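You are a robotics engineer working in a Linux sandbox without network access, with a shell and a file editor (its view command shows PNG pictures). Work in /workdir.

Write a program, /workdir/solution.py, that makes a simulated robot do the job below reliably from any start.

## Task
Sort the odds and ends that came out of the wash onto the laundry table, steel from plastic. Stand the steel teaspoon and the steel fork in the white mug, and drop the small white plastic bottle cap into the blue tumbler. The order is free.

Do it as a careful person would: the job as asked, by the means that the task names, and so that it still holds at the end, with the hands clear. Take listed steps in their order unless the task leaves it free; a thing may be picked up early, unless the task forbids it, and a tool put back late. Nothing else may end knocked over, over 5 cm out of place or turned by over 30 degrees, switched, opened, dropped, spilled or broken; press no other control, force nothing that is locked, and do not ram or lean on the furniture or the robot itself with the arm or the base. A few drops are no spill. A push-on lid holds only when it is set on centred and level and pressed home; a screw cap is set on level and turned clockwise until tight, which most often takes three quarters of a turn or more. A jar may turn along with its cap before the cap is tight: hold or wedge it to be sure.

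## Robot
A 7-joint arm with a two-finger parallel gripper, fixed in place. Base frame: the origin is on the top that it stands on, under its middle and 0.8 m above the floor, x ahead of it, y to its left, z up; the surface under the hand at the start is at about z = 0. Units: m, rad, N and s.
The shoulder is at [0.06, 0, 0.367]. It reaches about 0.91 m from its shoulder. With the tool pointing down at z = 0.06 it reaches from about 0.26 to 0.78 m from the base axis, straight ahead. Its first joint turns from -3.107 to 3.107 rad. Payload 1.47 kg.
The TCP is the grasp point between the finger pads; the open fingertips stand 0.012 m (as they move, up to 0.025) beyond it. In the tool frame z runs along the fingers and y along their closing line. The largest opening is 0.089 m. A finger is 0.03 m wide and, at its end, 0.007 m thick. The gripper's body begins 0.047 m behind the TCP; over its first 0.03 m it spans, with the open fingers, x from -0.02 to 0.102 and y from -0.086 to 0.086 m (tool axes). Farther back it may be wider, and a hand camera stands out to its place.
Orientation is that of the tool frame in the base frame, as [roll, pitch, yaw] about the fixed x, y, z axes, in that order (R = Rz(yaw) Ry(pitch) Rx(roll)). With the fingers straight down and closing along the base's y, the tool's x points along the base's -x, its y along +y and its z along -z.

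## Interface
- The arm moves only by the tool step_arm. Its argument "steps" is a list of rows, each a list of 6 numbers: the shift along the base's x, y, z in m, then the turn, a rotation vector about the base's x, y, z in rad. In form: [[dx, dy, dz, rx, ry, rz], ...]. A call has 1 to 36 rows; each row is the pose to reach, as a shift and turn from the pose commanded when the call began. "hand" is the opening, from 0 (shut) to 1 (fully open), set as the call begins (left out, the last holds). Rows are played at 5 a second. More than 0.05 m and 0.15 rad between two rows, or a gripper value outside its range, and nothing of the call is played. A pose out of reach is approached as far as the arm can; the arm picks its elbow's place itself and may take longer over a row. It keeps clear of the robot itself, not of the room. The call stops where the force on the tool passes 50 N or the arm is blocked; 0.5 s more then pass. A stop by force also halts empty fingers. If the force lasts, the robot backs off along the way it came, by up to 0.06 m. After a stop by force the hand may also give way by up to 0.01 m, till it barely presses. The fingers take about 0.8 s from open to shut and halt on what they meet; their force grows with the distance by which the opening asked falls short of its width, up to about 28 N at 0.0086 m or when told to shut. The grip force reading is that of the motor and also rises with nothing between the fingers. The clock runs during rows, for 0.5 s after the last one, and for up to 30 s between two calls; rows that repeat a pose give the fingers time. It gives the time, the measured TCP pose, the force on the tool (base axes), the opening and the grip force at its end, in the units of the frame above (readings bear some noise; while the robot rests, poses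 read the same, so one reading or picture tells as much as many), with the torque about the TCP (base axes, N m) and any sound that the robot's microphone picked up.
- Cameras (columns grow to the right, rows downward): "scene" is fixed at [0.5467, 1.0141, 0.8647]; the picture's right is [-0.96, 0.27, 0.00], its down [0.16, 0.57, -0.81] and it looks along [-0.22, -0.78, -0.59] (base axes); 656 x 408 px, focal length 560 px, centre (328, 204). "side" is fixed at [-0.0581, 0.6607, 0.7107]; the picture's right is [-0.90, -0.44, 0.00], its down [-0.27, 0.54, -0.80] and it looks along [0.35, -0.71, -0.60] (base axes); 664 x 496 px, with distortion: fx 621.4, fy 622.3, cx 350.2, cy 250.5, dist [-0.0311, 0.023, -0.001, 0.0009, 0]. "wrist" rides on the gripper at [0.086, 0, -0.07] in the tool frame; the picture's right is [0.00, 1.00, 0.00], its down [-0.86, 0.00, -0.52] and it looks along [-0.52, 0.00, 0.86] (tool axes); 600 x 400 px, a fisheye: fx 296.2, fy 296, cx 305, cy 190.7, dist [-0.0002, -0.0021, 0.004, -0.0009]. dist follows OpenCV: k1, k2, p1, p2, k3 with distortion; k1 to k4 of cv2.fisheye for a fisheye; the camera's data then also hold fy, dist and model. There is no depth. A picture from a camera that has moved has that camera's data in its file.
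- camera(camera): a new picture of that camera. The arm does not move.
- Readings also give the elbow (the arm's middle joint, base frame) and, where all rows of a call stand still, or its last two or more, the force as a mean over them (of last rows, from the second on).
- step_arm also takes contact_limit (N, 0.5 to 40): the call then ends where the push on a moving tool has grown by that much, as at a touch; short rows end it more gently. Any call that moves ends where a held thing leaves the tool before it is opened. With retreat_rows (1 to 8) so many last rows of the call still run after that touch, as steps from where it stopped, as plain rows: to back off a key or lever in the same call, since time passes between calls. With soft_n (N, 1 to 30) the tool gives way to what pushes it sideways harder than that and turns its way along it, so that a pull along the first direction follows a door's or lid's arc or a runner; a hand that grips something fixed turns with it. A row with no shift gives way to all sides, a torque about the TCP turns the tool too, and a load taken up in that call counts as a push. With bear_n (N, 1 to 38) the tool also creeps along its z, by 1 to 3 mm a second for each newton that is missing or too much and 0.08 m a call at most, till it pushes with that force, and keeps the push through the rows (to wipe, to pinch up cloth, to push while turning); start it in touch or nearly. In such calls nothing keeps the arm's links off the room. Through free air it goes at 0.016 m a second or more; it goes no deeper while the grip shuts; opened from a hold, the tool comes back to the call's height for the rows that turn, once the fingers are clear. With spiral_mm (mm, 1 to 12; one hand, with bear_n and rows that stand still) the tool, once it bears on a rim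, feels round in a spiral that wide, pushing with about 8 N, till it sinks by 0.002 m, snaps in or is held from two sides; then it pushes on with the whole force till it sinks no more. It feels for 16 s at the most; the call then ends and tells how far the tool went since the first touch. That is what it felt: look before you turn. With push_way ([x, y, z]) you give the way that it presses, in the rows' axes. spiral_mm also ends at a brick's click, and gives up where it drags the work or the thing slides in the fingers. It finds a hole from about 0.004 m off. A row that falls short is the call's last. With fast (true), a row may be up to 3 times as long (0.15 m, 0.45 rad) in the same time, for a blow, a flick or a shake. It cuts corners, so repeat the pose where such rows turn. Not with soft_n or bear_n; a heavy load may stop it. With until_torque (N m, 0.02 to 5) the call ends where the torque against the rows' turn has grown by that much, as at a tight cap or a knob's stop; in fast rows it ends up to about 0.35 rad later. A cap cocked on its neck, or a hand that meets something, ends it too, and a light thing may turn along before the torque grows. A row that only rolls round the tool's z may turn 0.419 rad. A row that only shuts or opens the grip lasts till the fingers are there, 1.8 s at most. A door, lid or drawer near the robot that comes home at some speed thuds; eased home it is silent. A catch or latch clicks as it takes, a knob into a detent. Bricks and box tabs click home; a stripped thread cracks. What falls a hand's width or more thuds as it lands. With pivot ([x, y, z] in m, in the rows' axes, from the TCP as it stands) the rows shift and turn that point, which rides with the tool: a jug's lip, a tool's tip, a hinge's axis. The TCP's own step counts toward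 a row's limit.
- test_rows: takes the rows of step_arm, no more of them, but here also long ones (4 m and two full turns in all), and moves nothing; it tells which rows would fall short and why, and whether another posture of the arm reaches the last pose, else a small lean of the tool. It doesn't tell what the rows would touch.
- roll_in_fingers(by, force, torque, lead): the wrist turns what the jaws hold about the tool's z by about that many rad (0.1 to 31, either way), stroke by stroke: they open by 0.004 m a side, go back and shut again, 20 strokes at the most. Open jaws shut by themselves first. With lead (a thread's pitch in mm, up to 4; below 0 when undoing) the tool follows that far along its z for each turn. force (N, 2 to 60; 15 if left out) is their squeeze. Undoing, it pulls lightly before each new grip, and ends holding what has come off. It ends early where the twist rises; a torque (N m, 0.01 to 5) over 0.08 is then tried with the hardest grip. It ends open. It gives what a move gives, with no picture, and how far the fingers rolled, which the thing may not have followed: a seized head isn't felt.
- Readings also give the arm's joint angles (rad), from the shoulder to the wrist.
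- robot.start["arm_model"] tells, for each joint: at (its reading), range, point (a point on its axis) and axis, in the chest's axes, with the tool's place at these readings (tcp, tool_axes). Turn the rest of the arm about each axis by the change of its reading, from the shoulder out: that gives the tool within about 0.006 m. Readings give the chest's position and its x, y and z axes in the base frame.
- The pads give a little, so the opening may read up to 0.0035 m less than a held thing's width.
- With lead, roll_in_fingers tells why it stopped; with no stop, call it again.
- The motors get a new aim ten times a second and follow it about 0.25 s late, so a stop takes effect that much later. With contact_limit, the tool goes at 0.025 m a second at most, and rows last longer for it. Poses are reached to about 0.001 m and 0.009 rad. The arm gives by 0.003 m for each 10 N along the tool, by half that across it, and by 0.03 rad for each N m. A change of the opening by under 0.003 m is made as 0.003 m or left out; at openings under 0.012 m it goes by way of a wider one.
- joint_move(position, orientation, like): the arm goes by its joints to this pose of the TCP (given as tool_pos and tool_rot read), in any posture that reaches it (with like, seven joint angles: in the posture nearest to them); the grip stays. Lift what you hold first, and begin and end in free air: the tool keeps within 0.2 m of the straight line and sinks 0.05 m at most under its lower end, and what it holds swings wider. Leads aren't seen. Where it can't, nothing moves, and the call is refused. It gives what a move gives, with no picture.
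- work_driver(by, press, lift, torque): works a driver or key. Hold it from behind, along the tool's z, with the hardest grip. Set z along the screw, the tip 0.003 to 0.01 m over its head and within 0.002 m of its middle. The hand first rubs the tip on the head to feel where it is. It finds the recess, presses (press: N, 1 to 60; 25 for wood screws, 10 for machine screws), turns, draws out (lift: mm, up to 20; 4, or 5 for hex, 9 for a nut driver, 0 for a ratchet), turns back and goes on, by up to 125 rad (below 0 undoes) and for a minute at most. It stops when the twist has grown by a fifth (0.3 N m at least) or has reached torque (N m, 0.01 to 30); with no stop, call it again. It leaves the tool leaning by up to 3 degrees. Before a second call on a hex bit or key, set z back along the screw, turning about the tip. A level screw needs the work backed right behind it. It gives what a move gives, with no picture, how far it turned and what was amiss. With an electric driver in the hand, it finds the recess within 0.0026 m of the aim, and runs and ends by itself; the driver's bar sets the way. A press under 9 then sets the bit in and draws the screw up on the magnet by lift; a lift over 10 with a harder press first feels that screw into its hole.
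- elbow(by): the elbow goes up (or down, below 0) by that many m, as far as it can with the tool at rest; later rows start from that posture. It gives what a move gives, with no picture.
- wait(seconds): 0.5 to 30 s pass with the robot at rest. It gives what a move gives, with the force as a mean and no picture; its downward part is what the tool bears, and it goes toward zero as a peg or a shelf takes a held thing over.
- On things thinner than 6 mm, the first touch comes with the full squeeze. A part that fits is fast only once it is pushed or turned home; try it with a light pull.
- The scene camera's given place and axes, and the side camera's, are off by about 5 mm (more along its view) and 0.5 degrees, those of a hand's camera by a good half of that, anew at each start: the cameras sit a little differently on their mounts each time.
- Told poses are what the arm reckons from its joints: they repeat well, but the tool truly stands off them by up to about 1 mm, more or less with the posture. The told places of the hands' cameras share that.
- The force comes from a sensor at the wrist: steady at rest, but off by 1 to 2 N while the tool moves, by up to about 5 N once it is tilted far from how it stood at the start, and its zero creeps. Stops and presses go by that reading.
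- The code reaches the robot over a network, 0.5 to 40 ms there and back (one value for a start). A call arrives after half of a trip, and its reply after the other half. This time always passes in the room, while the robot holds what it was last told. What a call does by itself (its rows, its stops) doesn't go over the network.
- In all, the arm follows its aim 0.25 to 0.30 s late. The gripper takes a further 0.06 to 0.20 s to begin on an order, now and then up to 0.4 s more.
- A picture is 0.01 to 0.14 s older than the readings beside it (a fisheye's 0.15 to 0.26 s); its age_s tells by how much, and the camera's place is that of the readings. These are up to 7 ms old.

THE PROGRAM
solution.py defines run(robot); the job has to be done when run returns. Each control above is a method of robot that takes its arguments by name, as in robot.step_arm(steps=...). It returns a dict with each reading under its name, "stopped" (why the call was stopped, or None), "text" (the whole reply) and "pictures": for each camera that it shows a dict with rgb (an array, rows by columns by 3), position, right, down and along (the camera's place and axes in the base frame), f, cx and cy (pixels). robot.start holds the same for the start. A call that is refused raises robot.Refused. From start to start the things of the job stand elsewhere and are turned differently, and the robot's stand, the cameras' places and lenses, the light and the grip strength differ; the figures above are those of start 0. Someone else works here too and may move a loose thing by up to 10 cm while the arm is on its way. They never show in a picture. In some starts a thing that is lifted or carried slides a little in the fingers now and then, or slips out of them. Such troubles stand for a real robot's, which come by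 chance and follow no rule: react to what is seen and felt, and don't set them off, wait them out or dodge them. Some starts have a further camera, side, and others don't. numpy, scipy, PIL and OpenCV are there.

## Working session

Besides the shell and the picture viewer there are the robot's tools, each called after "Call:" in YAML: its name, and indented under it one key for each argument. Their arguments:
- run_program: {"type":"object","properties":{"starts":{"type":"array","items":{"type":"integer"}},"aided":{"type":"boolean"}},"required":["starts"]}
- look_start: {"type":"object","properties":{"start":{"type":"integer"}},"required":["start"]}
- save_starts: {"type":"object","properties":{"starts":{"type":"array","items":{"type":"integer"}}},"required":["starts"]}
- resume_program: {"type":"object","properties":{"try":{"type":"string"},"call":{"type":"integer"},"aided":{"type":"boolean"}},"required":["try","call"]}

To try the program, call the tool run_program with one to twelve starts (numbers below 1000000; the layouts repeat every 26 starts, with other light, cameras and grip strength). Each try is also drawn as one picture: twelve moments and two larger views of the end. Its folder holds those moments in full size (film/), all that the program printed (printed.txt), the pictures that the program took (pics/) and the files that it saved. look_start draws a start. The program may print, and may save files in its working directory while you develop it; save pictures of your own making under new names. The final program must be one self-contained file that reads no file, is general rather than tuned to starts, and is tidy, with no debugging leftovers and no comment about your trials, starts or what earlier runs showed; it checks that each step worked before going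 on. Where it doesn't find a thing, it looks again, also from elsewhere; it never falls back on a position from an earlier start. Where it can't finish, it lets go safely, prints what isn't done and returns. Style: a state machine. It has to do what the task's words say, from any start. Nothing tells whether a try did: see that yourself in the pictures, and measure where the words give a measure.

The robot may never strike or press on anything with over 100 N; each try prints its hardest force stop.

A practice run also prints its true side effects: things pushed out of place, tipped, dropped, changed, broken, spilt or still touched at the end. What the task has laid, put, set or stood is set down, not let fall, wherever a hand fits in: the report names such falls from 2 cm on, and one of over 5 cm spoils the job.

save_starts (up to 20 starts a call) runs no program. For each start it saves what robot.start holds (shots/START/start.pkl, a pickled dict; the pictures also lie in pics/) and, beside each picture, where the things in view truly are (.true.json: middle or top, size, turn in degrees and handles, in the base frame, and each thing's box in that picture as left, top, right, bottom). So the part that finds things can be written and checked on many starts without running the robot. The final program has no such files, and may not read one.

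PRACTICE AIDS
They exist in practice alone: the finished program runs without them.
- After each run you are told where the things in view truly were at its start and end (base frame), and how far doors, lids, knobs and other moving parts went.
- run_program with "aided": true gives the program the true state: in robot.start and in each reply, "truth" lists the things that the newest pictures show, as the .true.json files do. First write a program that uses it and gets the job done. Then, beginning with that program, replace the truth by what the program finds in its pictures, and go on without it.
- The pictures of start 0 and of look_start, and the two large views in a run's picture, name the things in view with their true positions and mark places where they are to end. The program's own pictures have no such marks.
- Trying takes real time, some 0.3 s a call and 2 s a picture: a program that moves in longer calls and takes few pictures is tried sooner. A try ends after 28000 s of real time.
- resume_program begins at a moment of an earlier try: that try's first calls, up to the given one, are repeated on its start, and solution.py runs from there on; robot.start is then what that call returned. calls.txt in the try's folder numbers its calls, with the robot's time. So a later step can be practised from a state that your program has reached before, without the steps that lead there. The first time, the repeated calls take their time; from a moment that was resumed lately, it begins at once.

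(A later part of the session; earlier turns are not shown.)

```bash
cd /workdir && cat edge.py && cat t17.py && cat devlog.py && cat build.py
```

```text
class Edges:
    """The edges that a view shows round a vessel: how clear each is, and which way it runs."""

    def __init__(self, view, vessel):
        self.view, self.vessel = view, vessel
        log = np.log(cv2.GaussianBlur(view.rgb.astype(np.float32), (0, 0), 1.0) + 12)
        slope = cv2.Sobel(log, -1, 1, 0) + 1j * cv2.Sobel(log, -1, 0, 1)
        field = (slope ** 2).sum(-1)           # squared, so that an edge counts alike whichever side is the lighter
        size = np.abs(field)
        grain = np.median(sample(size, view.project(self.floor_points(vessel.foot))))
        field *= view.open * (size >= 0.5 * cv2.dilate(size, np.ones((3, 3)))) / (size + 4 * grain + 0.002)
        self.field = np.dstack([field.real, field.imag]).astype(np.float32)

    def floor_points(self, radius):
        x, y = np.meshgrid(*[np.linspace(-radius, radius, 21)] * 2)
        return np.stack([x, y, np.full_like(x, MUG_FLOOR)], -1)[np.hypot(x, y) < radius] + self.vessel.grip_spot

    def blurred(self, blur):
        return cv2.GaussianBlur(self.field, (0, 0), blur) * np.hypot(1, blur)

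    def match(self, field, P):
        """How well each closed row of points runs along edges, from 0 to about 1."""
        uv = self.view.project(P)
        way = (np.roll(uv, 1, 1) - np.roll(uv, -1, 1)) @ (1j, -1)
        length = np.abs(way) + 1e-9
        fit = (sample(field, uv) @ (1, -1j) * (way / length) ** 2).real
        return (np.minimum(fit, 1) * length).sum(1) / length.sum(1)

    def strike_out(self, P):
        """Leaves the edges along this closed row of points out of further matches."""
        cv2.polylines(self.field, [self.view.project(P).round().astype(np.int32)], True, (0, 0), 3)


def contour(shape, cell=0.0005):
    """Points round a utensil's outline: how far each is from its tip, and to its side."""
    back, across = np.meshgrid(np.arange(-0.002, shape.length + 0.002, cell), np.arange(-0.015, 0.0151, cell))
    on = shape.covers(shape.length / 2 - back, across).astype(np.uint8)
    columns, rows = max(cv2.findContours(on, cv2.RETR_EXTERNAL, cv2.CHAIN_APPROX_NONE)[0], key=len)[::6, 0].T
    return back[rows, columns], across[rows, columns]


def find_standing(edges, shape):
    """The best fit of a utensil that stands in the mug, and its score. Its outline is then struck out."""
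    mug, (back, across) = edges.vessel, contour(shape)

    def axis(x):
        return np.c_[x[:, :2], np.full(len(x), MUG_FLOOR)], heading(x[:, 2]) * np.sin(x[:, 3:4]) + UP * np.cos(x[:, 3:4])

    def points(x):
        (foot, up), level = axis(x), heading(x[:, 2] + np.pi / 2)
        side = level * np.cos(x[:, 4:]) + np.cross(up, level) * np.sin(x[:, 4:])
        return foot[:, None] + up[:, None] * back[:, None] + side[:, None] * across[:, None]

    def score(field, x, _=None):
        at_rim = x[:, :2] + heading(x[:, 2])[:, :2] * np.tan(x[:, 3:4]) * (mug.height - MUG_FLOOR)
        outside = np.linalg.norm([at_rim - mug.at, x[:, :2] - mug.at], axis=-1).max(0) - mug.foot
        return edges.match(field, points(x)) - 50 * np.maximum(0, outside) - 0.1 * np.abs(x[:, 4])

    feet = np.vstack([r * heading(np.arange(0, 2 * np.pi, 0.006 / r)) for r in (0.005, 0.012, 0.019, 0.025, 0.031)])
    rim = np.vstack([r * heading(np.radians(np.arange(0, 360, 6))) for r in (0.029, 0.035)])
    foot, rest = (x.reshape(-1, 3) for x in np.broadcast_arrays(feet[:, None], rim))
    trials = np.c_[foot[:, :2] + mug.at, np.arctan2(*(rest - foot).T[1::-1]),
                   np.arctan2(np.linalg.norm(rest - foot, axis=1), mug.height - MUG_FLOOR), np.zeros(len(foot))]
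    rough, fine = (partial(score, edges.blurred(blur)) for blur in (2.0, 1.0))
    trials = trials[np.argsort(-rough(trials))[:40]]
    steps = np.array([0.002, 0.002, 0.03, 0.02, 0.2])
    fits = [climb(fine, start, np.outer((1, 1, 0.5, 0.5), steps)) for start in trials]
    x, value = max(fits, key=lambda fit: fit[1])
    edges.strike_out(points(x[None])[0])
    foot, up = (v[0] for v in axis(x[None]))
    return Standing(foot, foot + shape.length * up), value, points(x[None])[0]
# all mug verifications by edges.  t17.py RUN...
from lib import *
import sys,time
from multiprocessing import Pool
exec(open('edge.py').read())
def crop(v,ves,ss=(),t=''):
    im=(255*(v.rgb/255.)**0.65).astype(np.uint8); c=v.project(ves.landmark).round().astype(int)
    im=cv2.resize(cv2.copyMakeBorder(im,100,100,100,100,0)[c[1]:c[1]+200,c[0]:c[0]+200],(300,300),interpolation=cv2.INTER_CUBIC)
    for s,col in zip(ss,((255,0,0),(0,255,0))):
        for p in (v.project(s)-c+100.5)*1.5-0.5: cv2.circle(im,tuple(p.round().astype(int)),0,col,-1)
    cv2.putText(im,t,(3,14),0,0.45,(255,255,0),1); return im
def one(run):
    done=set(); R=[]
    for fn in looks(run):
        d=pickle.load(open(fn,'rb'))
        if d['name'] not in('fork','teaspoon') or d['state'] not in('aim','verify') or 'mug' not in d['room']['things']: continue
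        inside=tuple(n for n in('fork','teaspoon') if n in d['truth'] and d['truth'][n]['centre'][2]>0.04)
        if inside in done or (not inside and d['state']=='aim' and '025' not in run): continue
        v,room,d=look(fn); ves=room.things['mug']; t0=time.time()
        done.add(inside); ed=Edges(v,ves); out=f'{fn[14:-4].replace("start","").replace("look_","")} {"+".join(x[0] for x in inside):3s}'; ss=[]
        for n in ('fork','teaspoon'):
            f0=ed.field.copy(); s,sc,P=find_standing(ed,SHAPES[n]); ss.append(P); tr=d['truth'].get(n)
            if n not in inside: ed.field=f0
            out+=f' | {n[0]} {sc:.2f}'+(f" {np.degrees(np.arccos(unit(s.top-s.foot)[2])):.0f}/{abs(90-tr['tilt'])} d={np.linalg.norm((s.top+s.foot)/2-tr['centre'])*1000:.0f}" if n in inside else ' (no)')
        R.append((out,crop(v,ves,ss,out.split()[0]),len(inside)))
    return R
if __name__=='__main__':
    with Pool(2) as p: R=[x for r in p.map(one,sys.argv[1:]) for x in r]
    for o,_,_ in R: print(o)
    save('pics/a.png',tile([im for _,im,k in R if k==2][:15],5))
# development logging (never part of the final program)
import time as _t, pickle as _p, traceback as _tb
np.set_printoptions(precision=4,suppress=True,linewidth=200)
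_N={'tumbler':'plastic tumbler','mug':'enamel mug','cap':'bottle cap','fork':'fork','teaspoon':'teaspoon'}
_L=open('log.txt','w'); _J={'n':0,'pic':0,'truth':{}}
def _log(*a):
    if _L.tell()>2e6: raise SystemExit("log too long")
    print(*a,file=_L,flush=True)
_call=Body.call
def _c(self,control,**k):
    try: r=_call(self,control,**k)
    except Setback as e:
        _log('   REFUSED',control,'q',self.q,'->',np.array(k.get('like',0)),np.array(k.get('position',0))); raise
    _J['n']+=1; R=self.reading; job=_J.get('job')
    tr={n:t for t in R.get('truth',[]) for n,m in _N.items() if t['name']==m}
    for n,t in tr.items():
        o=_J['truth'].get(n)
        if o and np.linalg.norm(np.subtract(o['centre'],t['centre']))>0.004 and not(job and job.holding and job.name==n): _log('   MOVED',n,o['centre'],'->',t['centre'],t['yaw'],t['tilt'])
    _J['truth'].update(tr)
    if control!='wait':
        extra=''
        if job and job.holding and job.name in tr:
            t=tr[job.name]; c=apply(np.linalg.inv(self.tool),np.array(t['centre'])); off=((c-job.hold.spine.mean(0))*1000).round(1); extra=f" off={off}"
            if np.linalg.norm(off-_J.get('off',off*0))>4: extra+=' SLID'; _J['off']=off
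        elif job and not job.holding: _J.pop('off',0)
        odd=[x for x in R if x not in _J.setdefault('keys',set(R)) and x not in('mean force','taken') and not x.startswith(('joints allow','stopped'))]
        for x in odd: extra+=f' {x}: {R.pop(x)}'
        _log(f"  {_J['n']} {control} {k.get('camera','')}{k.get('hand','')} cl={k.get('contact_limit','')} t={R['time']:.1f} p={np.array(R['tool_pos'])} f={np.array(R['contact_force'])} m={np.array(R['moment'])} w={R['grip_width']} g={R['grasp_force']}",
             ('dq=%.2f'%np.abs(self.q-k['like']).max()) if 'like' in k else '',('LEFT' if 'left the tool' in r else 'TOUCH' if 'as much as was asked' in r else r[:90]) if r else '',extra)
    return r
Body.call=_c
_obs=Eyes.observe
def _o(self,view,ignore=()):
    t0=_t.time(); seen=_obs(self,view,ignore); out=[]
    for n,t in self.room.things.items():
        tr=_J['truth'].get(n); e=''
        if tr:
            c=np.array(tr['centre'])[:2]
            if n=='mug': c=c-0.0147*heading(np.radians(tr['yaw']))[:2]; e=f" ears{len(t.ears)}{'' if any(np.cos(w-np.radians(tr['yaw']))>0.98 for w in t.ears) else 'MISS'}"
            e=f" d={np.linalg.norm(c-t.at)*1000:.1f}"+e
            if isinstance(t,Utensil): e+=f" dy={(np.degrees(t.yaw)-tr['yaw']+180)%360-180:.0f}"
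        out.append(f"{'*' if n in seen else ''}{n[:4]} {t.score:.2f} e={t.error*1000:.0f}{e}"+('' if tr else f' {np.array(t.at)}'))
    r=self.room
    _log('   OBS',' | '.join(out),f'{_t.time()-t0:.1f}s',(self.offset*1000).round(1),f'wall {r.wall:.3f} {np.degrees(r.angle):.1f}','' if r.tray is None else f'tray {r.tray[1,0]:.3f} {r.tray[0,1]:.3f}'); return seen
Eyes.observe=_o
_look=Job.look
def _lk(self,camera='wrist'):
    v=_look(self,camera); r=self.room
    _p.dump(dict(picture=self.body.reading['pictures'][camera],balls=self.body.balls(self.hold.cover if self.holding else None),offset=self.eyes.offset,
        room=r.__dict__|{'things':{n:{k:x for k,x in t.__dict__.items() if k!='sightings'} for n,t in r.things.items()},'standing':{n:(t.foot,t.top) for n,t in r.standing.items()}},truth=dict(_J['truth']),state=_J.get('state'),name=self.name,tool=self.body.tool,q=self.body.q,
        spine=self.hold.spine if self.holding else None,placed=set(self.placed),camera=camera),open(f"look_{_J['n']:03d}.pkl",'wb'))
    return v
Job.look=_lk
_fs=find_standing
def find_standing(change,shape):
    s,v=_fs(change,shape); tr=_J['truth'].get('fork' if shape.tines else 'teaspoon'); d=s.top-s.foot
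    _log(f"   NOTE standing {'fork' if shape.tines else 'spoon'} {v:.2f} lean {np.degrees(np.arccos(unit(d)[2])):.0f}", f"true lean {90-tr['tilt']} z {tr['centre'][2]} d={((s.top+s.foot)/2-tr['centre'])*1000}" if tr else ''); return s,v
_fc=floor_covered
def floor_covered(change):
    v=_fc(change); _log(f'   NOTE floor {v:.2f}'); return v
_rt=Planner.route
def _r(self,a,b,opening,load=None,landing=None,rounds=60):
    t0=_t.time(); r=_rt(self,a,b,opening,load,landing,rounds)
    if load is not None or r is None: _log('   ROUTE','careful' if landing else 'plain',None if r is None else len(r),f'dq={np.linalg.norm(a-b):.1f} {_t.time()-t0:.1f}s')
    return r
Planner.route=_r
def _wrap(name):
    f=getattr(Job,name)
    def g(self):
        _J['job']=self; _J['state']=name; _log('STATE',name,self.name,f"[{_t.time()-_J.setdefault('t0',_t.time()):.0f}s]")
        try: r=f(self)
        except Setback as e: _log('SETBACK',self.name,name,e); raise
        except Exception: _log('SETBACK CRASH',_tb.format_exc()); raise
        if name=='approach' and self.hold:
            T=self.hold.line[-1]; u=self.hold.thing
            if isinstance(u,Utensil): a=heading(u.yaw); _log(f'   HOLD pitch {np.degrees(np.arcsin(T[:3,2]@a)):.0f}{"B" if T[:3,0]@a>0 else "A"} w={self.hold.width:.4f} shift={self.shifting} spine={self.hold.spine.ravel()}')
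        return r
    setattr(Job,name,g)
for _s in State: _wrap(_s.name.lower())
def print(*a,**k):
    __import__('builtins').print(*a,**k) if k or _J.setdefault('pr',[]).append(1) or len(_J['pr'])<5 or a[0].startswith('Not done') else None
def run(robot):
    _J['truth'].update({n:t for t in robot.start.get('truth',[]) for n,m in _N.items() if t['name']==m})
    Job(robot).run()
import glob,sys
parts=[open(f).read().rstrip('\n') for f in sorted(glob.glob('/workdir/src/*.py'))]
s='\n\n\n'.join(parts)+'\n'
for f in sys.argv[1:]: s+='\n\n'+open(f).read()
open('/workdir/solution.py','w').write(s)
```

```bash
cd /workdir && cat src/0_head.py src/c_things.py && cat src/d_vision.py
```

```text
"""Stand the teaspoon and the fork in the white mug, and drop the bottle cap into the blue tumbler."""

from collections import Counter
from contextlib import suppress
from dataclasses import dataclass, replace
from enum import Enum, auto
from functools import lru_cache, partial
from itertools import islice, product

import cv2
import numpy as np
from scipy.ndimage import distance_transform_edt
from scipy.optimize import least_squares
from scipy.sparse.csgraph import dijkstra
from scipy.spatial.transform import Rotation

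GOALS = {"cap": "tumbler", "fork": "mug", "teaspoon": "mug"}
VESSELS = ("tumbler", "mug")

PLATE = ((-0.14, -0.125, 0.072), (0.14, 0.218, 0.1))    # the plate that the arm stands on
STAND_MARGIN = 0.008
JOINT_MARGIN = 0.1
JOINT_WEIGHT = np.array([1.5, 1.5, 1.2, 1.2, 0.8, 0.8, 0.5])
TABLE_DEPTH = 0.55
TABLE_SPAN = (-0.3, 0.85)
GRID_CELL, GRID_REACH = 0.01, 90                        # the map of the table: cell size, cells to each side
TRAVEL_HEIGHT = 0.115                                   # hand and load stay above this between places
WOOD_TINT = np.array([0.22, -0.48])                     # log colour ratios of the table top in white light
MOUNT_SPREAD = np.repeat([0.003, 0.005], 3)             # how far the hand's camera may sit off its told place and axes
TRAY_HEIGHT = 0.035
MUG_FLOOR = 0.006
RESTING_LEAN = 0.62                                     # of a utensil whose head has slid across the mug's floor
PINCH_OPENING = 0.033
CAP_OPENING = 0.054
# ---------------------------------------------------------------- the things

@dataclass(frozen=True)
class Round:
    """A mug, tumbler or cap. at: its middle over the table; lying: None, or the way from its foot to its mouth."""
    colour: str
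    foot: float
    rim: float
    height: float
    at: tuple = (0.0, 0.0)
    lying: float = None
    ears: tuple = ()          # the ways in which a handle may stand out
    score: float = 0.0
    error: float = 0.0        # how far off its place may be
    sightings: tuple = ()

    @property
    def is_vessel(self):
        return self.height > 0.05

    def axis_ends(self, at, lying):
        at = np.concatenate([at, np.zeros_like(at[..., :1])], -1)
        if lying is None:
            return at, at + self.height * UP
        half = heading(lying) * self.height / 2
        return at - half + self.foot * UP, at + half + self.rim * UP

    def rings(self, at, lying, count=24):
        """Points round the foot and the rim, for many places at once."""
        foot, mouth = self.axis_ends(at, lying)
        first = heading(np.zeros(len(at)) if lying is None else lying + np.pi / 2)
        second = np.cross(unit(mouth - foot), first)
        angle = np.linspace(0, 2 * np.pi, count, endpoint=False)[:, None]
        ring = first[:, None] * np.cos(angle) + second[:, None] * np.sin(angle)
        return np.concatenate([foot[:, None] + self.foot * ring, mouth[:, None] + self.rim * ring], 1)

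    def points(self):
        return self.rings(np.array([self.at]), None if self.lying is None else np.array([self.lying]))[0]

    @property
    def middle(self):
        return self.points().mean(0)

    @property
    def grip_spot(self):
        return np.r_[self.at, 0]

    @property
    def landmark(self):
        """The point of it that a view pins down best."""
        return np.r_[self.at, 0.8 * self.height if self.lying is None else self.rim]

    def moved(self, grip_spot, angle):
        return replace(self, at=tuple(grip_spot[:2]))

    def gap(self, P, hollow=False):
        if self.lying is not None:
            return rod_gap(P, *self.axis_ends(np.array(self.at), self.lying), self.rim)
        gap = post_gap(P, self.at, self.rim, self.height, self.rim - 0.004 if hollow else None)
        if len(self.ears):
            ears = self.at + 0.057 * heading(np.array(self.ears))[:, :2]
            gap = np.minimum(gap, post_gap(P[..., None, :], ears.T, 0.014, self.height - 0.008).min(-1))
        return gap


@dataclass(frozen=True)
class Utensil:
    """A flat fork or spoon. at: its middle; yaw: the way from its handle to its head."""
    length: float
    handle: tuple             # its length, its width at the end and at the neck
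    tines: bool
    at: tuple = (0.0, 0.0)
    yaw: float = 0.0
    score: float = 0.0
    error: float = 0.0
    sightings: tuple = ()
    is_vessel = False

    def width(self, from_end):
        return np.interp(from_end, [0, self.handle[0]], self.handle[1:])

    def covers(self, along, across):
        """Whether the points, given from its middle, lie on it."""
        s, across = along + self.length / 2, np.abs(across)
        head = (s - self.handle[0]) / (self.length - self.handle[0])
        if self.tines:
            on_head = (head >= 0) & (head <= 1) & (across < 0.012) & ((head < 0.39) | ((across - 0.002) % 0.007 < 0.003))
        else:
            on_head = np.hypot(2 * head - 1, across / 0.0125) < 1
        return on_head | ((s > 0) & (head < 0.05) & (across < self.width(s) / 2))

    def spot(self, from_end):
        """The point on its middle line this far from the handle's end."""
        return np.r_[self.at, 0.002] + np.multiply.outer(np.asarray(from_end) - self.length / 2, heading(self.yaw))

    @property
    def grip_spot(self):
        return self.spot(0.01)

    def turned(self, angle, from_end):
        """The same utensil, turned about this spot."""
        at = self.spot(from_end) + (self.length / 2 - from_end) * heading(self.yaw + angle)
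        return replace(self, at=tuple(at[:2]), yaw=self.yaw + angle)

    def moved(self, grip_spot, angle):
        return replace(self, at=tuple((self.middle + grip_spot - self.grip_spot)[:2])).turned(angle, 0.01)

    def points(self):
        side = heading(self.yaw + np.pi / 2) * 0.012
        line = self.spot(np.linspace(0, self.length, 6))
        return np.vstack([line - side, line + side])

    @property
    def middle(self):
        return self.spot(self.length / 2)

    landmark = middle

    def gap(self, P, hollow=False):
        sunk = -0.006 * UP
        return np.minimum(rod_gap(P, self.spot(0.005) + sunk, self.spot(self.handle[0]) + sunk, 0.009),
                          rod_gap(P, self.spot(self.handle[0] + 0.008) + sunk, self.spot(self.length - 0.008) + sunk, 0.014))


@dataclass(frozen=True)
class Standing:
    """A utensil that stands in the mug, from the tip of its head to the end of its handle."""
    foot: np.ndarray
    top: np.ndarray

    def shifted(self, by):
        return Standing(self.foot + by, self.top + by)

    def at_height(self, z):
        return self.foot + (self.top - self.foot) * (z - self.foot[2]) / (self.top - self.foot)[2]

    def points(self):
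        return (np.array([self.foot, self.top])[:, None] + 0.01 * heading(np.arange(4) * np.pi / 2)).reshape(-1, 3)

    def handle_gap(self, P):
        """Distance from the part that stands out of the mug."""
        return rod_gap(P, self.at_height(0.08), self.top, 0.007)

    def gap(self, P):
        along, length = unit(self.top - self.foot), np.linalg.norm(self.top - self.foot)
        across = unit(np.cross(UP, along) + 1e-9)
        Q = (P - self.foot) @ np.array([along, across, np.cross(along, across)]).T
        return np.minimum(box_gap(Q, (0, -0.012, -0.002), (0.3 * length, 0.012, 0.002)),
                          box_gap(Q, (0, -0.005, -0.002), (length, 0.005, 0.002)))


def has_moved(old, new):
    return np.linalg.norm(new.points() - old.points(), axis=1).mean() > old.error + new.error + 0.003


def merged(old, new):
    """What is known of a thing after a new look at it."""
    if old is None or has_moved(old, new):
        return new
    best = replace(new if new.error < 1.3 * old.error else old, sightings=old.sightings + new.sightings)
    if isinstance(best, Round):
        return replace(best, ears=tuple(way for way in new.ears if way in old.ears) or new.ears)
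    return best


SHAPES = {
    "tumbler": Round("blue", 0.028, 0.0375, 0.105),
    "mug": Round("white", 0.039, 0.041, 0.085),
    "cap": Round("white", 0.017, 0.017, 0.016),
    "fork": Utensil(0.185, (0.1285, 0.017, 0.006), True),
    "teaspoon": Utensil(0.13, (0.09, 0.012, 0.0045), False),
}
# ---------------------------------------------------------------- seeing

def ramp(x, zero, one):
    return np.clip((x - zero) / (one - zero), 0, 1).astype(np.float32)


def sample(image, uv):
    """The image's values at pixel positions of any shape; zero outside of it."""
    flat = uv.reshape(-1, 2).astype(np.float32)
    rows = np.resize(flat, (len(flat) // 1024 + 1, 1024, 2))
    values = cv2.remap(image, rows[..., 0], rows[..., 1], cv2.INTER_LINEAR)
    return values.reshape(-1, *image.shape[2:])[:len(flat)].reshape(uv.shape[:-1] + image.shape[2:])


def tints(rgb):
    """Log colour ratios (red to green, blue to green) and log brightness."""
    log = np.log(np.asarray(rgb, np.float32) + 6)
    return np.stack([log[..., 0] - log[..., 1], log[..., 2] - log[..., 1]], -1), log.mean(-1)


class View:
    """One picture, with its lens, its colour classes and the parts of it that the robot hides."""

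    def __init__(self, picture, robot_balls):
        self.rgb = np.ascontiguousarray(picture["rgb"][..., :3], np.uint8)
        self.position = np.array(picture["position"], float)
        self.axes = np.array([picture["right"], picture["down"], picture["along"]], float)
        self.told = self.position, self.axes
        self.focal = np.array([picture["f"], picture.get("fy", picture["f"])])
        self.centre = np.array([picture["cx"], picture["cy"]])
        self.dist = np.array(picture.get("dist", np.zeros(5)), float)
        self.fisheye = picture.get("model") == "fisheye"
        self.open = self.unhidden(robot_balls)
        self.smooth = cv2.GaussianBlur(self.rgb.astype(np.float32), (0, 0), 0.7)
        hue, strength, value = np.moveaxis(cv2.cvtColor(self.smooth / 255, cv2.COLOR_RGB2HSV), -1, 0)
        lit = value > 0.08
        self.maps = {name: (mask & lit).astype(np.float32) for name, mask in {
            "wood": (hue > 22) & (hue < 55) & (strength > 0.28),
            "green": (hue > 100) & (hue < 200) & (strength > 0.12),
            "pink": (hue > 315) & (hue < 352) & (strength > 0.45)}.items()}

    def remount(self, offset):
        """Shifts and turns the camera from its told place, in its own axes."""
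        position, axes = self.told
        self.position, self.axes = position + offset[:3] @ axes, Rotation.from_rotvec(offset[3:]).as_matrix().T @ axes

    def project(self, P):
        x, y, z = np.moveaxis((P - self.position) @ self.axes.T, -1, 0)
        k = self.dist
        if self.fisheye:
            r = np.hypot(x, y) + 1e-12
            angle = np.arctan2(r, z)
            scale = angle * np.polyval([*k[3::-1], 1], np.minimum(angle, 1.4) ** 2) / r
            a, b = x * scale, y * scale
        else:
            a, b = x / np.maximum(z, 1e-3), y / np.maximum(z, 1e-3)
            r2 = a * a + b * b
            scale = np.polyval([k[4], k[1], k[0], 1], np.minimum(r2, 1))
            a, b = (a * scale + 2 * k[2] * a * b + k[3] * (r2 + 2 * a * a),
                    b * scale + 2 * k[3] * a * b + k[2] * (r2 + 2 * b * b))
        return np.stack([a, b], -1) * self.focal + self.centre

    def unhidden(self, balls, step=4):
        """1 where the picture shows neither the robot nor the lens's dark corners."""
        height, width = self.rgb.shape[:2]
        columns, rows = np.meshgrid(np.arange(step / 2, width, step), np.arange(step / 2, height, step))
        flat = (np.stack([columns, rows], -1) - self.centre) / self.focal
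        r = np.linalg.norm(flat, axis=-1, keepdims=True) + 1e-9
        angle = r if self.fisheye else np.arctan(r)
        rays = np.concatenate([flat / r * np.sin(angle), np.cos(angle)], -1) @ self.axes
        balls = np.vstack([balls, [(0.06, 0, z, 0.062 if z < 0.13 else 0.054) for z in np.arange(0.11, 0.4, 0.03)],
                           [(-0.1, 0.17, z, 0.038) for z in np.arange(0.11, 0.8, 0.03)]])
        to = balls[:, :3] - self.position
        distance = np.linalg.norm(to, axis=1)
        seen = distance > balls[:, 3] + 0.01
        spread = np.arcsin(balls[seen, 3] / distance[seen]) + 0.012
        hidden = (rays @ unit(to[seen]).T > np.cos(spread)).any(-1) | (angle[..., 0] > 1.05)
        crossings = (np.array(PLATE)[:, None, None] - self.position) / np.where(rays == 0, 1e-9, rays)
        enter, leave = crossings.min(0).max(-1), crossings.max(0).min(-1)
        hidden |= (enter < leave + 0.004) & (leave > 0)
        return cv2.resize((~hidden).astype(np.float32), (width, height), interpolation=cv2.INTER_NEAREST)

    def balance(self, room):
        """Adds the colour classes that depend on the light; the table's wood is the grey card."""
        u, v = np.meshgrid(np.arange(-0.2, 0.7, 0.01), room.wall - np.arange(0.01, TABLE_DEPTH, 0.01))
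        uv = self.project(room.to_base(u, v))
        wood = sample(self.smooth, uv)[sample(self.maps["wood"] * self.open, uv) > 0.9]
        wood_tint, wood_light = (np.median(x, 0) for x in tints(wood if len(wood) > 30 else [(150, 120, 70)]))
        tint, light = tints(self.smooth)
        red, blue = np.moveaxis(tint - (wood_tint - WOOD_TINT), -1, 0)
        # Glossy sides mirror the table, so both classes reach some way toward the wood's colour.
        warm = np.clip((red * WOOD_TINT[0] + blue * WOOD_TINT[1]) / (WOOD_TINT @ WOOD_TINT), 0, 0.3)
        self.maps["white"] = (ramp(np.hypot(red - warm * WOOD_TINT[0], blue - warm * WOOD_TINT[1]), 0.28, 0.12)
                              * ramp(light - wood_light, -1.25, -0.85))
        self.maps["blue"] = ramp(np.minimum(blue, (blue - red) / 1.6), 0.2, 0.4)
        self.maps["faint blue"] = ramp(blue, -0.3, 0.05) * ramp(blue - red, -0.5, -0.1)
        return self

    def without(self, things, grow=2):
        """The open part of the picture, less what these things cover."""
        covered = np.zeros(self.open.shape, np.uint8)
        for thing in things:
            hull = cv2.convexHull(np.clip(self.project(thing.points()), -2000, 2000).round().astype(np.int32))
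            cv2.fillConvexPoly(covered, hull, 1)
        return self.open * (1 - cv2.dilate(covered, np.ones((2 * grow + 1,) * 2, np.uint8)))

    def share_of(self, colour, P):
        """The share of each row of points that shows this colour, and the share that is in sight at all."""
        uv = self.project(P)
        seen = sample(self.open, uv)
        return (sample(self.maps[colour], uv) * seen).sum(-1) / (seen.sum(-1) + 1e-6), seen.mean(-1)

    def share_seen(self, thing, others=()):
        return sample(self.without(others), self.project(thing.points())).mean()

    def error_at(self, point):
        """How far off a place that is read from this view may be."""
        return 0.011 * np.sum((point - self.position) ** 2) / self.position[2]


def find_wall(views, near=None):
    """Angle and distance of the line where the wood meets the green wall, and how much of it was seen."""
< truncated lines 330-382 >
...len(best)), -1).reshape(-1, len(best))
    grid = grid[np.argsort(np.abs(grid).sum(1), kind="stable")[:140]]
    for step in steps:
        trials = best + grid * step
        scores = score(trials, step[0])
        best = trials[scores.argmax()]
    return best, float(scores.max())


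def outline_score(view, shape, at, lying, blur, mask, bleed=1.0):
    """How well the shape's colour fills its outline and stops there, from 0 to 1, for many places at once.

    bleed: by how many pixels the colour runs over the outline."""
    uv = view.project(shape.rings(at, lying))
    corner = np.take_along_axis(uv, (uv @ heading(np.linspace(0, 2 * np.pi, 24, endpoint=False))[:, :2].T)
                                .argmax(1)[..., None], 1)
    edge = np.roll(corner, -1, 1) - corner
    length = np.linalg.norm(edge, axis=-1)
    outward = (edge[..., ::-1] * (1, -1) / (length[..., None] + 1e-9))[:, :, None]
    rim = corner[:, :, None] + np.array([1 / 6, 1 / 2, 5 / 6])[:, None] * edge[:, :, None]
    rim = rim + np.reshape(bleed, (-1, 1, 1, 1)) * outward
    middle = uv.mean(1)[:, None, None]
    pixels = view.focal[0] / np.linalg.norm(np.c_[at, np.zeros(len(at))] - view.position, axis=1)
    band = np.maximum(1.2, (blur + 0.0012) * pixels)[:, None, None, None]
    layers = np.dstack([view.maps[shape.colour], mask, view.maps.get("faint " + shape.colour, view.maps[shape.colour])])
    inside, outside = (sample(layers, rim + side * band * outward) for side in (-1, 1))
    core = np.max([sample(view.maps[shape.colour], rim + share * (middle - rim))
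                   for share in ((0.2, 0.5) if shape.is_vessel else (0.7,))], 0)
    weight = length[..., None] * inside[..., 1] * outside[..., 1]
    total = np.maximum(weight.sum((1, 2)), 0.7 * 3 * length.sum(1))
    contrast = (weight * (inside - outside)[..., ::2].max(-1)).sum((1, 2)) / total
    filled = (weight * core).sum((1, 2)) / (weight.sum((1, 2)) + 1e-6)
    return contrast * (0.3 + 0.7 * filled)


def search_places(room, near, radius, step):
    u, v = np.meshgrid(np.arange(*TABLE_SPAN, step), room.wall - np.arange(0.01, TABLE_DEPTH, step))
    P = room.to_base(u, v).reshape(-1, 3)
    keep = room.on_table(P) & (np.hypot(P[:, 0], P[:, 1]) > 0.11)
    if near is not None:
        keep &= np.linalg.norm(P[:, :2] - near, axis=1) < radius
    return P[keep, :2]


def find_round(view, room, shape, others=(), near=None, radius=0.15, may_lie=False):
    """The best fit of a mug, tumbler or cap in this view, or None."""
    step = shape.rim / 4
    mask = view.without(others)
    places = search_places(room, near, radius, step)
    found = []
    for lying in (False, True)[:1 + may_lie]:
        middles = np.c_[places, np.full(len(places), shape.rim if lying else 0.9 * shape.height)]
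        probes = middles[:, None] + 0.75 * shape.rim * heading(np.arange(8) * np.pi / 4)
        trials = places[sample(view.maps[shape.colour] * mask, view.project(probes)).mean(1) > 0.4]
        trials = np.c_[trials, np.ones(len(trials))]
        if lying:
            trials = np.array([(*p, yaw) for p in trials[::2] for yaw in np.arange(12) * np.pi / 6])
        if not len(trials):
            continue

        def score(x, blur):
            return outline_score(view, shape, x[:, :2], x[:, 3] if lying else None, blur, mask, x[:, 2].clip(0, 2.5))

        scores = np.concatenate([score(trials[i:i + 2000], step) for i in range(0, len(trials), 2000)])
        size = trials.shape[1]
        for _ in range(4 if lying else 2):
            start = trials[scores.argmax()]
            if scores.max() > 0.15:
                x = climb(score, start, np.outer((0.5, 0.2, 0.07, 0.03), (step, step, 3, 0.3)[:size]))[0]
                found.append(replace(shape, at=tuple(x[:2]), lying=x[3] if lying else None,
                                     score=float(score(x[None], shape.rim / 12)[0]) - 0.12 * lying))
            scores[np.linalg.norm((trials - start) * (1, 1, 0, 0.03)[:size], axis=1) < shape.rim] = -1
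    return max(found, key=lambda thing: thing.score, default=None)


def find_ears(views, mug):
    """The ways in which the mug's handle may stand out: all that no view shows to be bare."""
    ways = np.linspace(0, 2 * np.pi, 24, endpoint=False)
    out, z, aside = (x.ravel() for x in np.meshgrid((0.058, 0.064), np.linspace(0.03, 0.068, 6), (-0.1, 0, 0.1)))
    P = np.r_[mug.at, 0] + heading(ways[:, None] + aside) * out[:, None] + z[:, None] * UP
    bare = np.zeros(len(ways), bool)
    for view in views:
        uv = view.project(P)
        seen = sample(view.without([mug]), uv) > 0.9
        white = (sample(view.maps["white"], uv) * seen).sum(1) / np.maximum(seen.sum(1), 1)
        bare |= (seen.mean(1) > 0.6) & (white < 0.08)
    return tuple(ways[~bare])


class FlatMap:
    """The table from above as one view shows it, marked where something narrow differs from what lies round it."""

    def __init__(self, view, room, others, low, high, cell):
        self.room, self.low, self.cell = room, np.array(low), cell
        u, v = np.meshgrid(np.arange(low[0], high[0], cell), np.arange(low[1], high[1], cell))
        P = room.to_base(u, v, 0.002)
        uv = view.project(P)
        self.valid = ((sample(view.without(others), uv) > 0.9) & room.on_table(P)).astype(np.float32)
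        rgb = sample(view.smooth, uv)
        if self.valid.any():
            nearest = distance_transform_edt(self.valid == 0, return_distances=False, return_indices=True)
            wide = cv2.blur(rgb * self.valid[..., None], (41, 41)) / (cv2.blur(self.valid, (41, 41))[..., None] + 1e-6)
            rgb = np.where(self.valid[..., None] > 0, rgb, wide[tuple(nearest)])
        ground = cv2.medianBlur(np.clip(rgb, 0, 255).astype(np.uint8), int(0.025 / cell) * 2 + 1)
        (tint, light), (ground_tint, ground_light) = tints(rgb), tints(ground)
        self.odd = self.valid * ramp(np.hypot(np.linalg.norm(tint - ground_tint, axis=-1),
                                              0.4 * np.maximum(np.abs(light - ground_light) - 0.25, 0)), 0.05, 0.33)

    def read(self, P):
        return sample(np.dstack([self.odd, self.valid]), ((P @ self.room.axes.T)[..., :2] - self.low) / self.cell)


def stencil(shape, cell):
    """Points on and round a utensil, from its middle, and how far each is covered by it."""
    along, across = np.meshgrid(np.arange(-shape.length / 2 - 0.012, shape.length / 2 + 0.012, 0.0005),
                                np.arange(-0.022, 0.0221, 0.0005))
    on = shape.covers(along, across)
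    near = distance_transform_edt(~on) * 0.0005 < 0.009
    soft = cv2.GaussianBlur(on.astype(np.float32), (0, 0), 0.7 * cell / 0.0005)
    pick = (slice(None, None, round(cell / 0.0005)),) * 2
    return tuple(x[pick][near[pick]] for x in (along, across, soft))


def stencil_match(marks, P, cover):
    """How well the marks at each row of points P match the stencil's cover, from 0 to 1."""
    odd, valid = np.moveaxis(marks.read(P), -1, 0)
    count = valid.sum(1, keepdims=True) + 1e-6
    a = valid * (odd - (valid * odd).sum(1, keepdims=True) / count)
    b = valid * (cover - (valid * cover).sum(1, keepdims=True) / count)
    match = (a * b).sum(1) / np.sqrt(((a * a).sum(1) + 0.004 * count[:, 0]) * (b * b).sum(1) + 1e-9)
    return match * np.sqrt(np.minimum(1, (valid * cover).sum(1) / cover.sum() / 0.85))


def flat_score(flat, points, trials):
    """How well a utensil's stencil matches the map at each of these (x, y, yaw)."""
    along, across, cover = points
    P = (np.c_[trials[:, :2], np.zeros(len(trials))][:, None] + heading(trials[:, 2])[:, None] * along[:, None]
         + heading(trials[:, 2] + np.pi / 2)[:, None] * across[:, None])
    return stencil_match(flat, P, cover)


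def find_utensil(view, room, shape, others=(), near=None, radius=0.15):
    """The best fit of a fork or spoon that lies flat on the table in this view, or None."""
    places = search_places(room, near, radius, 0.005)
    if not len(places):
        return None
    Q = places @ room.axes[:2, :2].T
    flat = FlatMap(view, room, others, Q.min(0) - 0.11, Q.max(0) + 0.11, 0.002)
    along, across, cover = stencil(shape, 0.002)
    weight = (cover - cover.mean()) / ((cover - cover.mean()) ** 2).sum()
    cells = tuple(((Q - flat.low) / flat.cell).round().astype(int).T[::-1])
    size = int(shape.length / 2 / flat.cell) + 10
    trials, scores = [], []
    for yaw in np.radians(np.arange(0, 360, 5)):
        offset = (np.outer(along, heading(yaw)) + np.outer(across, heading(yaw + np.pi / 2))) @ room.axes[:2].T
        kernel = np.zeros((2 * size + 1,) * 2, np.float32)
        np.add.at(kernel, tuple((offset / flat.cell + size).round().astype(int).T[::-1]), weight)
        response = cv2.dilate(cv2.filter2D(flat.odd, -1, kernel, borderType=cv2.BORDER_CONSTANT), np.ones((3, 3)))[cells]
        top = np.argsort(-response)[:40]
        trials += [(*p, yaw) for p in places[top]]
        scores += list(response[top])
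    trials, scores, found = np.array(trials), np.array(scores), []
    for _ in range(6):
        start = trials[scores.argmax()]
        found.append(climb(lambda x, _: flat_score(flat, (along, across, cover), x), start,
                           np.outer((1, 0.5), (0.002, 0.002, 0.03))))
        scores[(np.linalg.norm(trials[:, :2] - start[:2], axis=1) < 0.03) & (np.cos(trials[:, 2] - start[2]) > 0.8)] = -1
    x = max(found, key=lambda f: f[1])[0]
    return fit_utensil(view, room, replace(shape, at=tuple(x[:2]), yaw=x[2]), others)


def fit_utensil(view, room, guess, others=()):
    """Refines the place of a utensil."""
    middle = (guess.middle @ room.axes.T)[:2]
    flat = FlatMap(view, room, others, middle - 0.14, middle + 0.14, 0.001)
    pixel = np.linalg.norm(guess.middle - view.position) / view.focal[0]
    points = stencil(guess, 0.001 if pixel < 0.0012 else 0.0015)
    x, score = climb(lambda x, _: flat_score(flat, points, x), (*guess.at, guess.yaw),
                     np.outer((1, 0.5, 0.2), (0.0015, 0.0015, 0.015)))
    return replace(guess, at=tuple(x[:2]), yaw=x[2], score=score)


def find(view, room, name, others, near=None, radius=0.15):
    """The thing of this name where the view clearly shows it, or None."""
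    shape = SHAPES[name]
    if isinstance(shape, Utensil):
        fit = find_utensil(view, room, shape, others, near, radius)
    else:
        fit = find_round(view, room, shape, others, near, radius, may_lie=name != "mug")
    if fit is None or fit.score < {"tumbler": 0.5, "mug": 0.58, "cap": 0.8}.get(name, 0.74):
        return None
    fit = replace(fit, error=view.error_at(fit.middle) / view.share_seen(fit, others).clip(0.4, 1) ** 2)
    return replace(fit, ears=find_ears([view], fit)) if name == "mug" else fit


class Change:
    """What is new in and round a vessel: a map, level with its rim, of how two views from one place differ."""

    def __init__(self, view, vessel, earlier_view, earlier_vessel):
        self.eye, self.vessel = view.position, vessel
        P = np.stack(np.meshgrid(*[np.arange(-160, 160) * 0.001] * 2, vessel.height), -1)[:, :, 0]
        then = earlier_vessel if has_moved(earlier_vessel, vessel) else vessel
        layers = []
        for v, at in ((view, vessel.at), (earlier_view, then.at)):
            uv = v.project(P + np.r_[at, 0])
            layers.append((np.dstack(tints(cv2.GaussianBlur(sample(v.smooth, uv), (0, 0), 1))), sample(v.open, uv) > 0.9))
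        (now, now_seen), (before, before_seen) = layers
        valid = now_seen & before_seen
        self.step = now - before - (np.median((now - before)[valid], 0) if valid.any() else 0)
        odd = ramp(np.linalg.norm(self.step * (1, 1, 0.6), axis=-1), 0.05, 0.2)
        self.layers = np.dstack([odd * valid, valid]).astype(np.float32)

    def cells(self, P):
        """Where the lines of sight to these points cross the map, and whether the vessel's side leaves them free."""
        level = self.eye + (P - self.eye) * ((self.vessel.height - self.eye[2]) / (P[..., 2:] - self.eye[2]))
        offset = level[..., :2] - self.vessel.at
        free = (P[..., 2] > self.vessel.height) | (np.linalg.norm(offset, axis=-1) < self.vessel.rim)
        return offset / 0.001 + 160, free

    def strike_out(self, P):
        """Leaves what lies round these points out of further matches."""
        for cell in self.cells(P)[0].round().astype(int).tolist():
            cv2.circle(self.layers, cell, 3, (0, 0), -1)

    def read(self, P):
        cells, free = self.cells(P)
        return sample(self.layers, cells) * free[..., None]


def find_standing(change, shape):
    """The best fit of a utensil that has been stood in the mug, and its score. What it explains is struck out."""
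    mug, (along, across, cover) = change.vessel, stencil(shape, 0.002)

    def ends(x):
        foot = np.c_[x[:, :2], np.full(len(x), MUG_FLOOR)]
        return foot, foot + shape.length * (heading(x[:, 2]) * np.sin(x[:, 3:]) + UP * np.cos(x[:, 3:]))

    def points(x, pick):
        foot, top = ends(x)
        return (foot[:, None] + (top - foot)[:, None] * (0.5 - along[pick, None] / shape.length)
                + heading(x[:, 2] + np.pi / 2)[:, None] * across[pick, None])

    def score(x, _=None, pick=slice(None)):
        at_rim = x[:, :2] + heading(x[:, 2])[:, :2] * np.tan(x[:, 3:]) * (mug.height - MUG_FLOOR)
        off_rim = np.abs(np.linalg.norm(at_rim - mug.at, axis=1) - (mug.rim - 0.007))
        inside = (np.linalg.norm(x[:, :2] - mug.at, axis=1) < mug.foot - 0.002) & (x[:, 3] > 0.2)
        return (stencil_match(change, points(x, pick), cover[pick]) * inside - 6 * np.maximum(0, off_rim - 0.005)
                - 0.3 * np.abs(x[:, 3] - RESTING_LEAN))

    feet = np.vstack([0.018 * heading(np.arange(12) * np.pi / 6), 0.031 * heading(np.arange(32) * np.pi / 16)])
    rim = (mug.rim - 0.006) * heading(np.radians(np.arange(0, 360, 5)))
    foot, rest = (x.reshape(-1, 3) for x in np.broadcast_arrays(feet[:, None], rim))
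    trials = np.c_[foot[:, :2] + mug.at, np.arctan2(*(rest - foot).T[1::-1]),
                   np.arctan2(np.linalg.norm(rest - foot, axis=1), mug.height - MUG_FLOOR)]
    starts = trials[np.argsort(-score(trials, pick=slice(None, None, 3)))[:8]]
    x, value = max((climb(score, start, np.outer((1, 0.5, 0.25), (0.003, 0.003, 0.04, 0.04))) for start in starts),
                   key=lambda fit: fit[1])
    change.strike_out(points(x[None], cover > 0.5)[0])
    return Standing(*(end[0] for end in ends(x[None]))), value


def floor_covered(change):
    """The share of the tumbler's dark floor that something light has come to cover."""
    x, y = np.meshgrid(*[np.linspace(-0.024, 0.024, 17)] * 2)
    P = np.stack([x, y, np.full_like(x, 0.016)], -1)[np.hypot(x, y) < 0.025] + np.r_[change.vessel.at, 0]
    odd, valid = change.read(P).T
    lighter = sample(change.step.astype(np.float32), change.cells(P)[0])[:, 2] > 0.2
    return (odd * lighter).sum() / max(valid.sum(), 0.5 * len(P))
```

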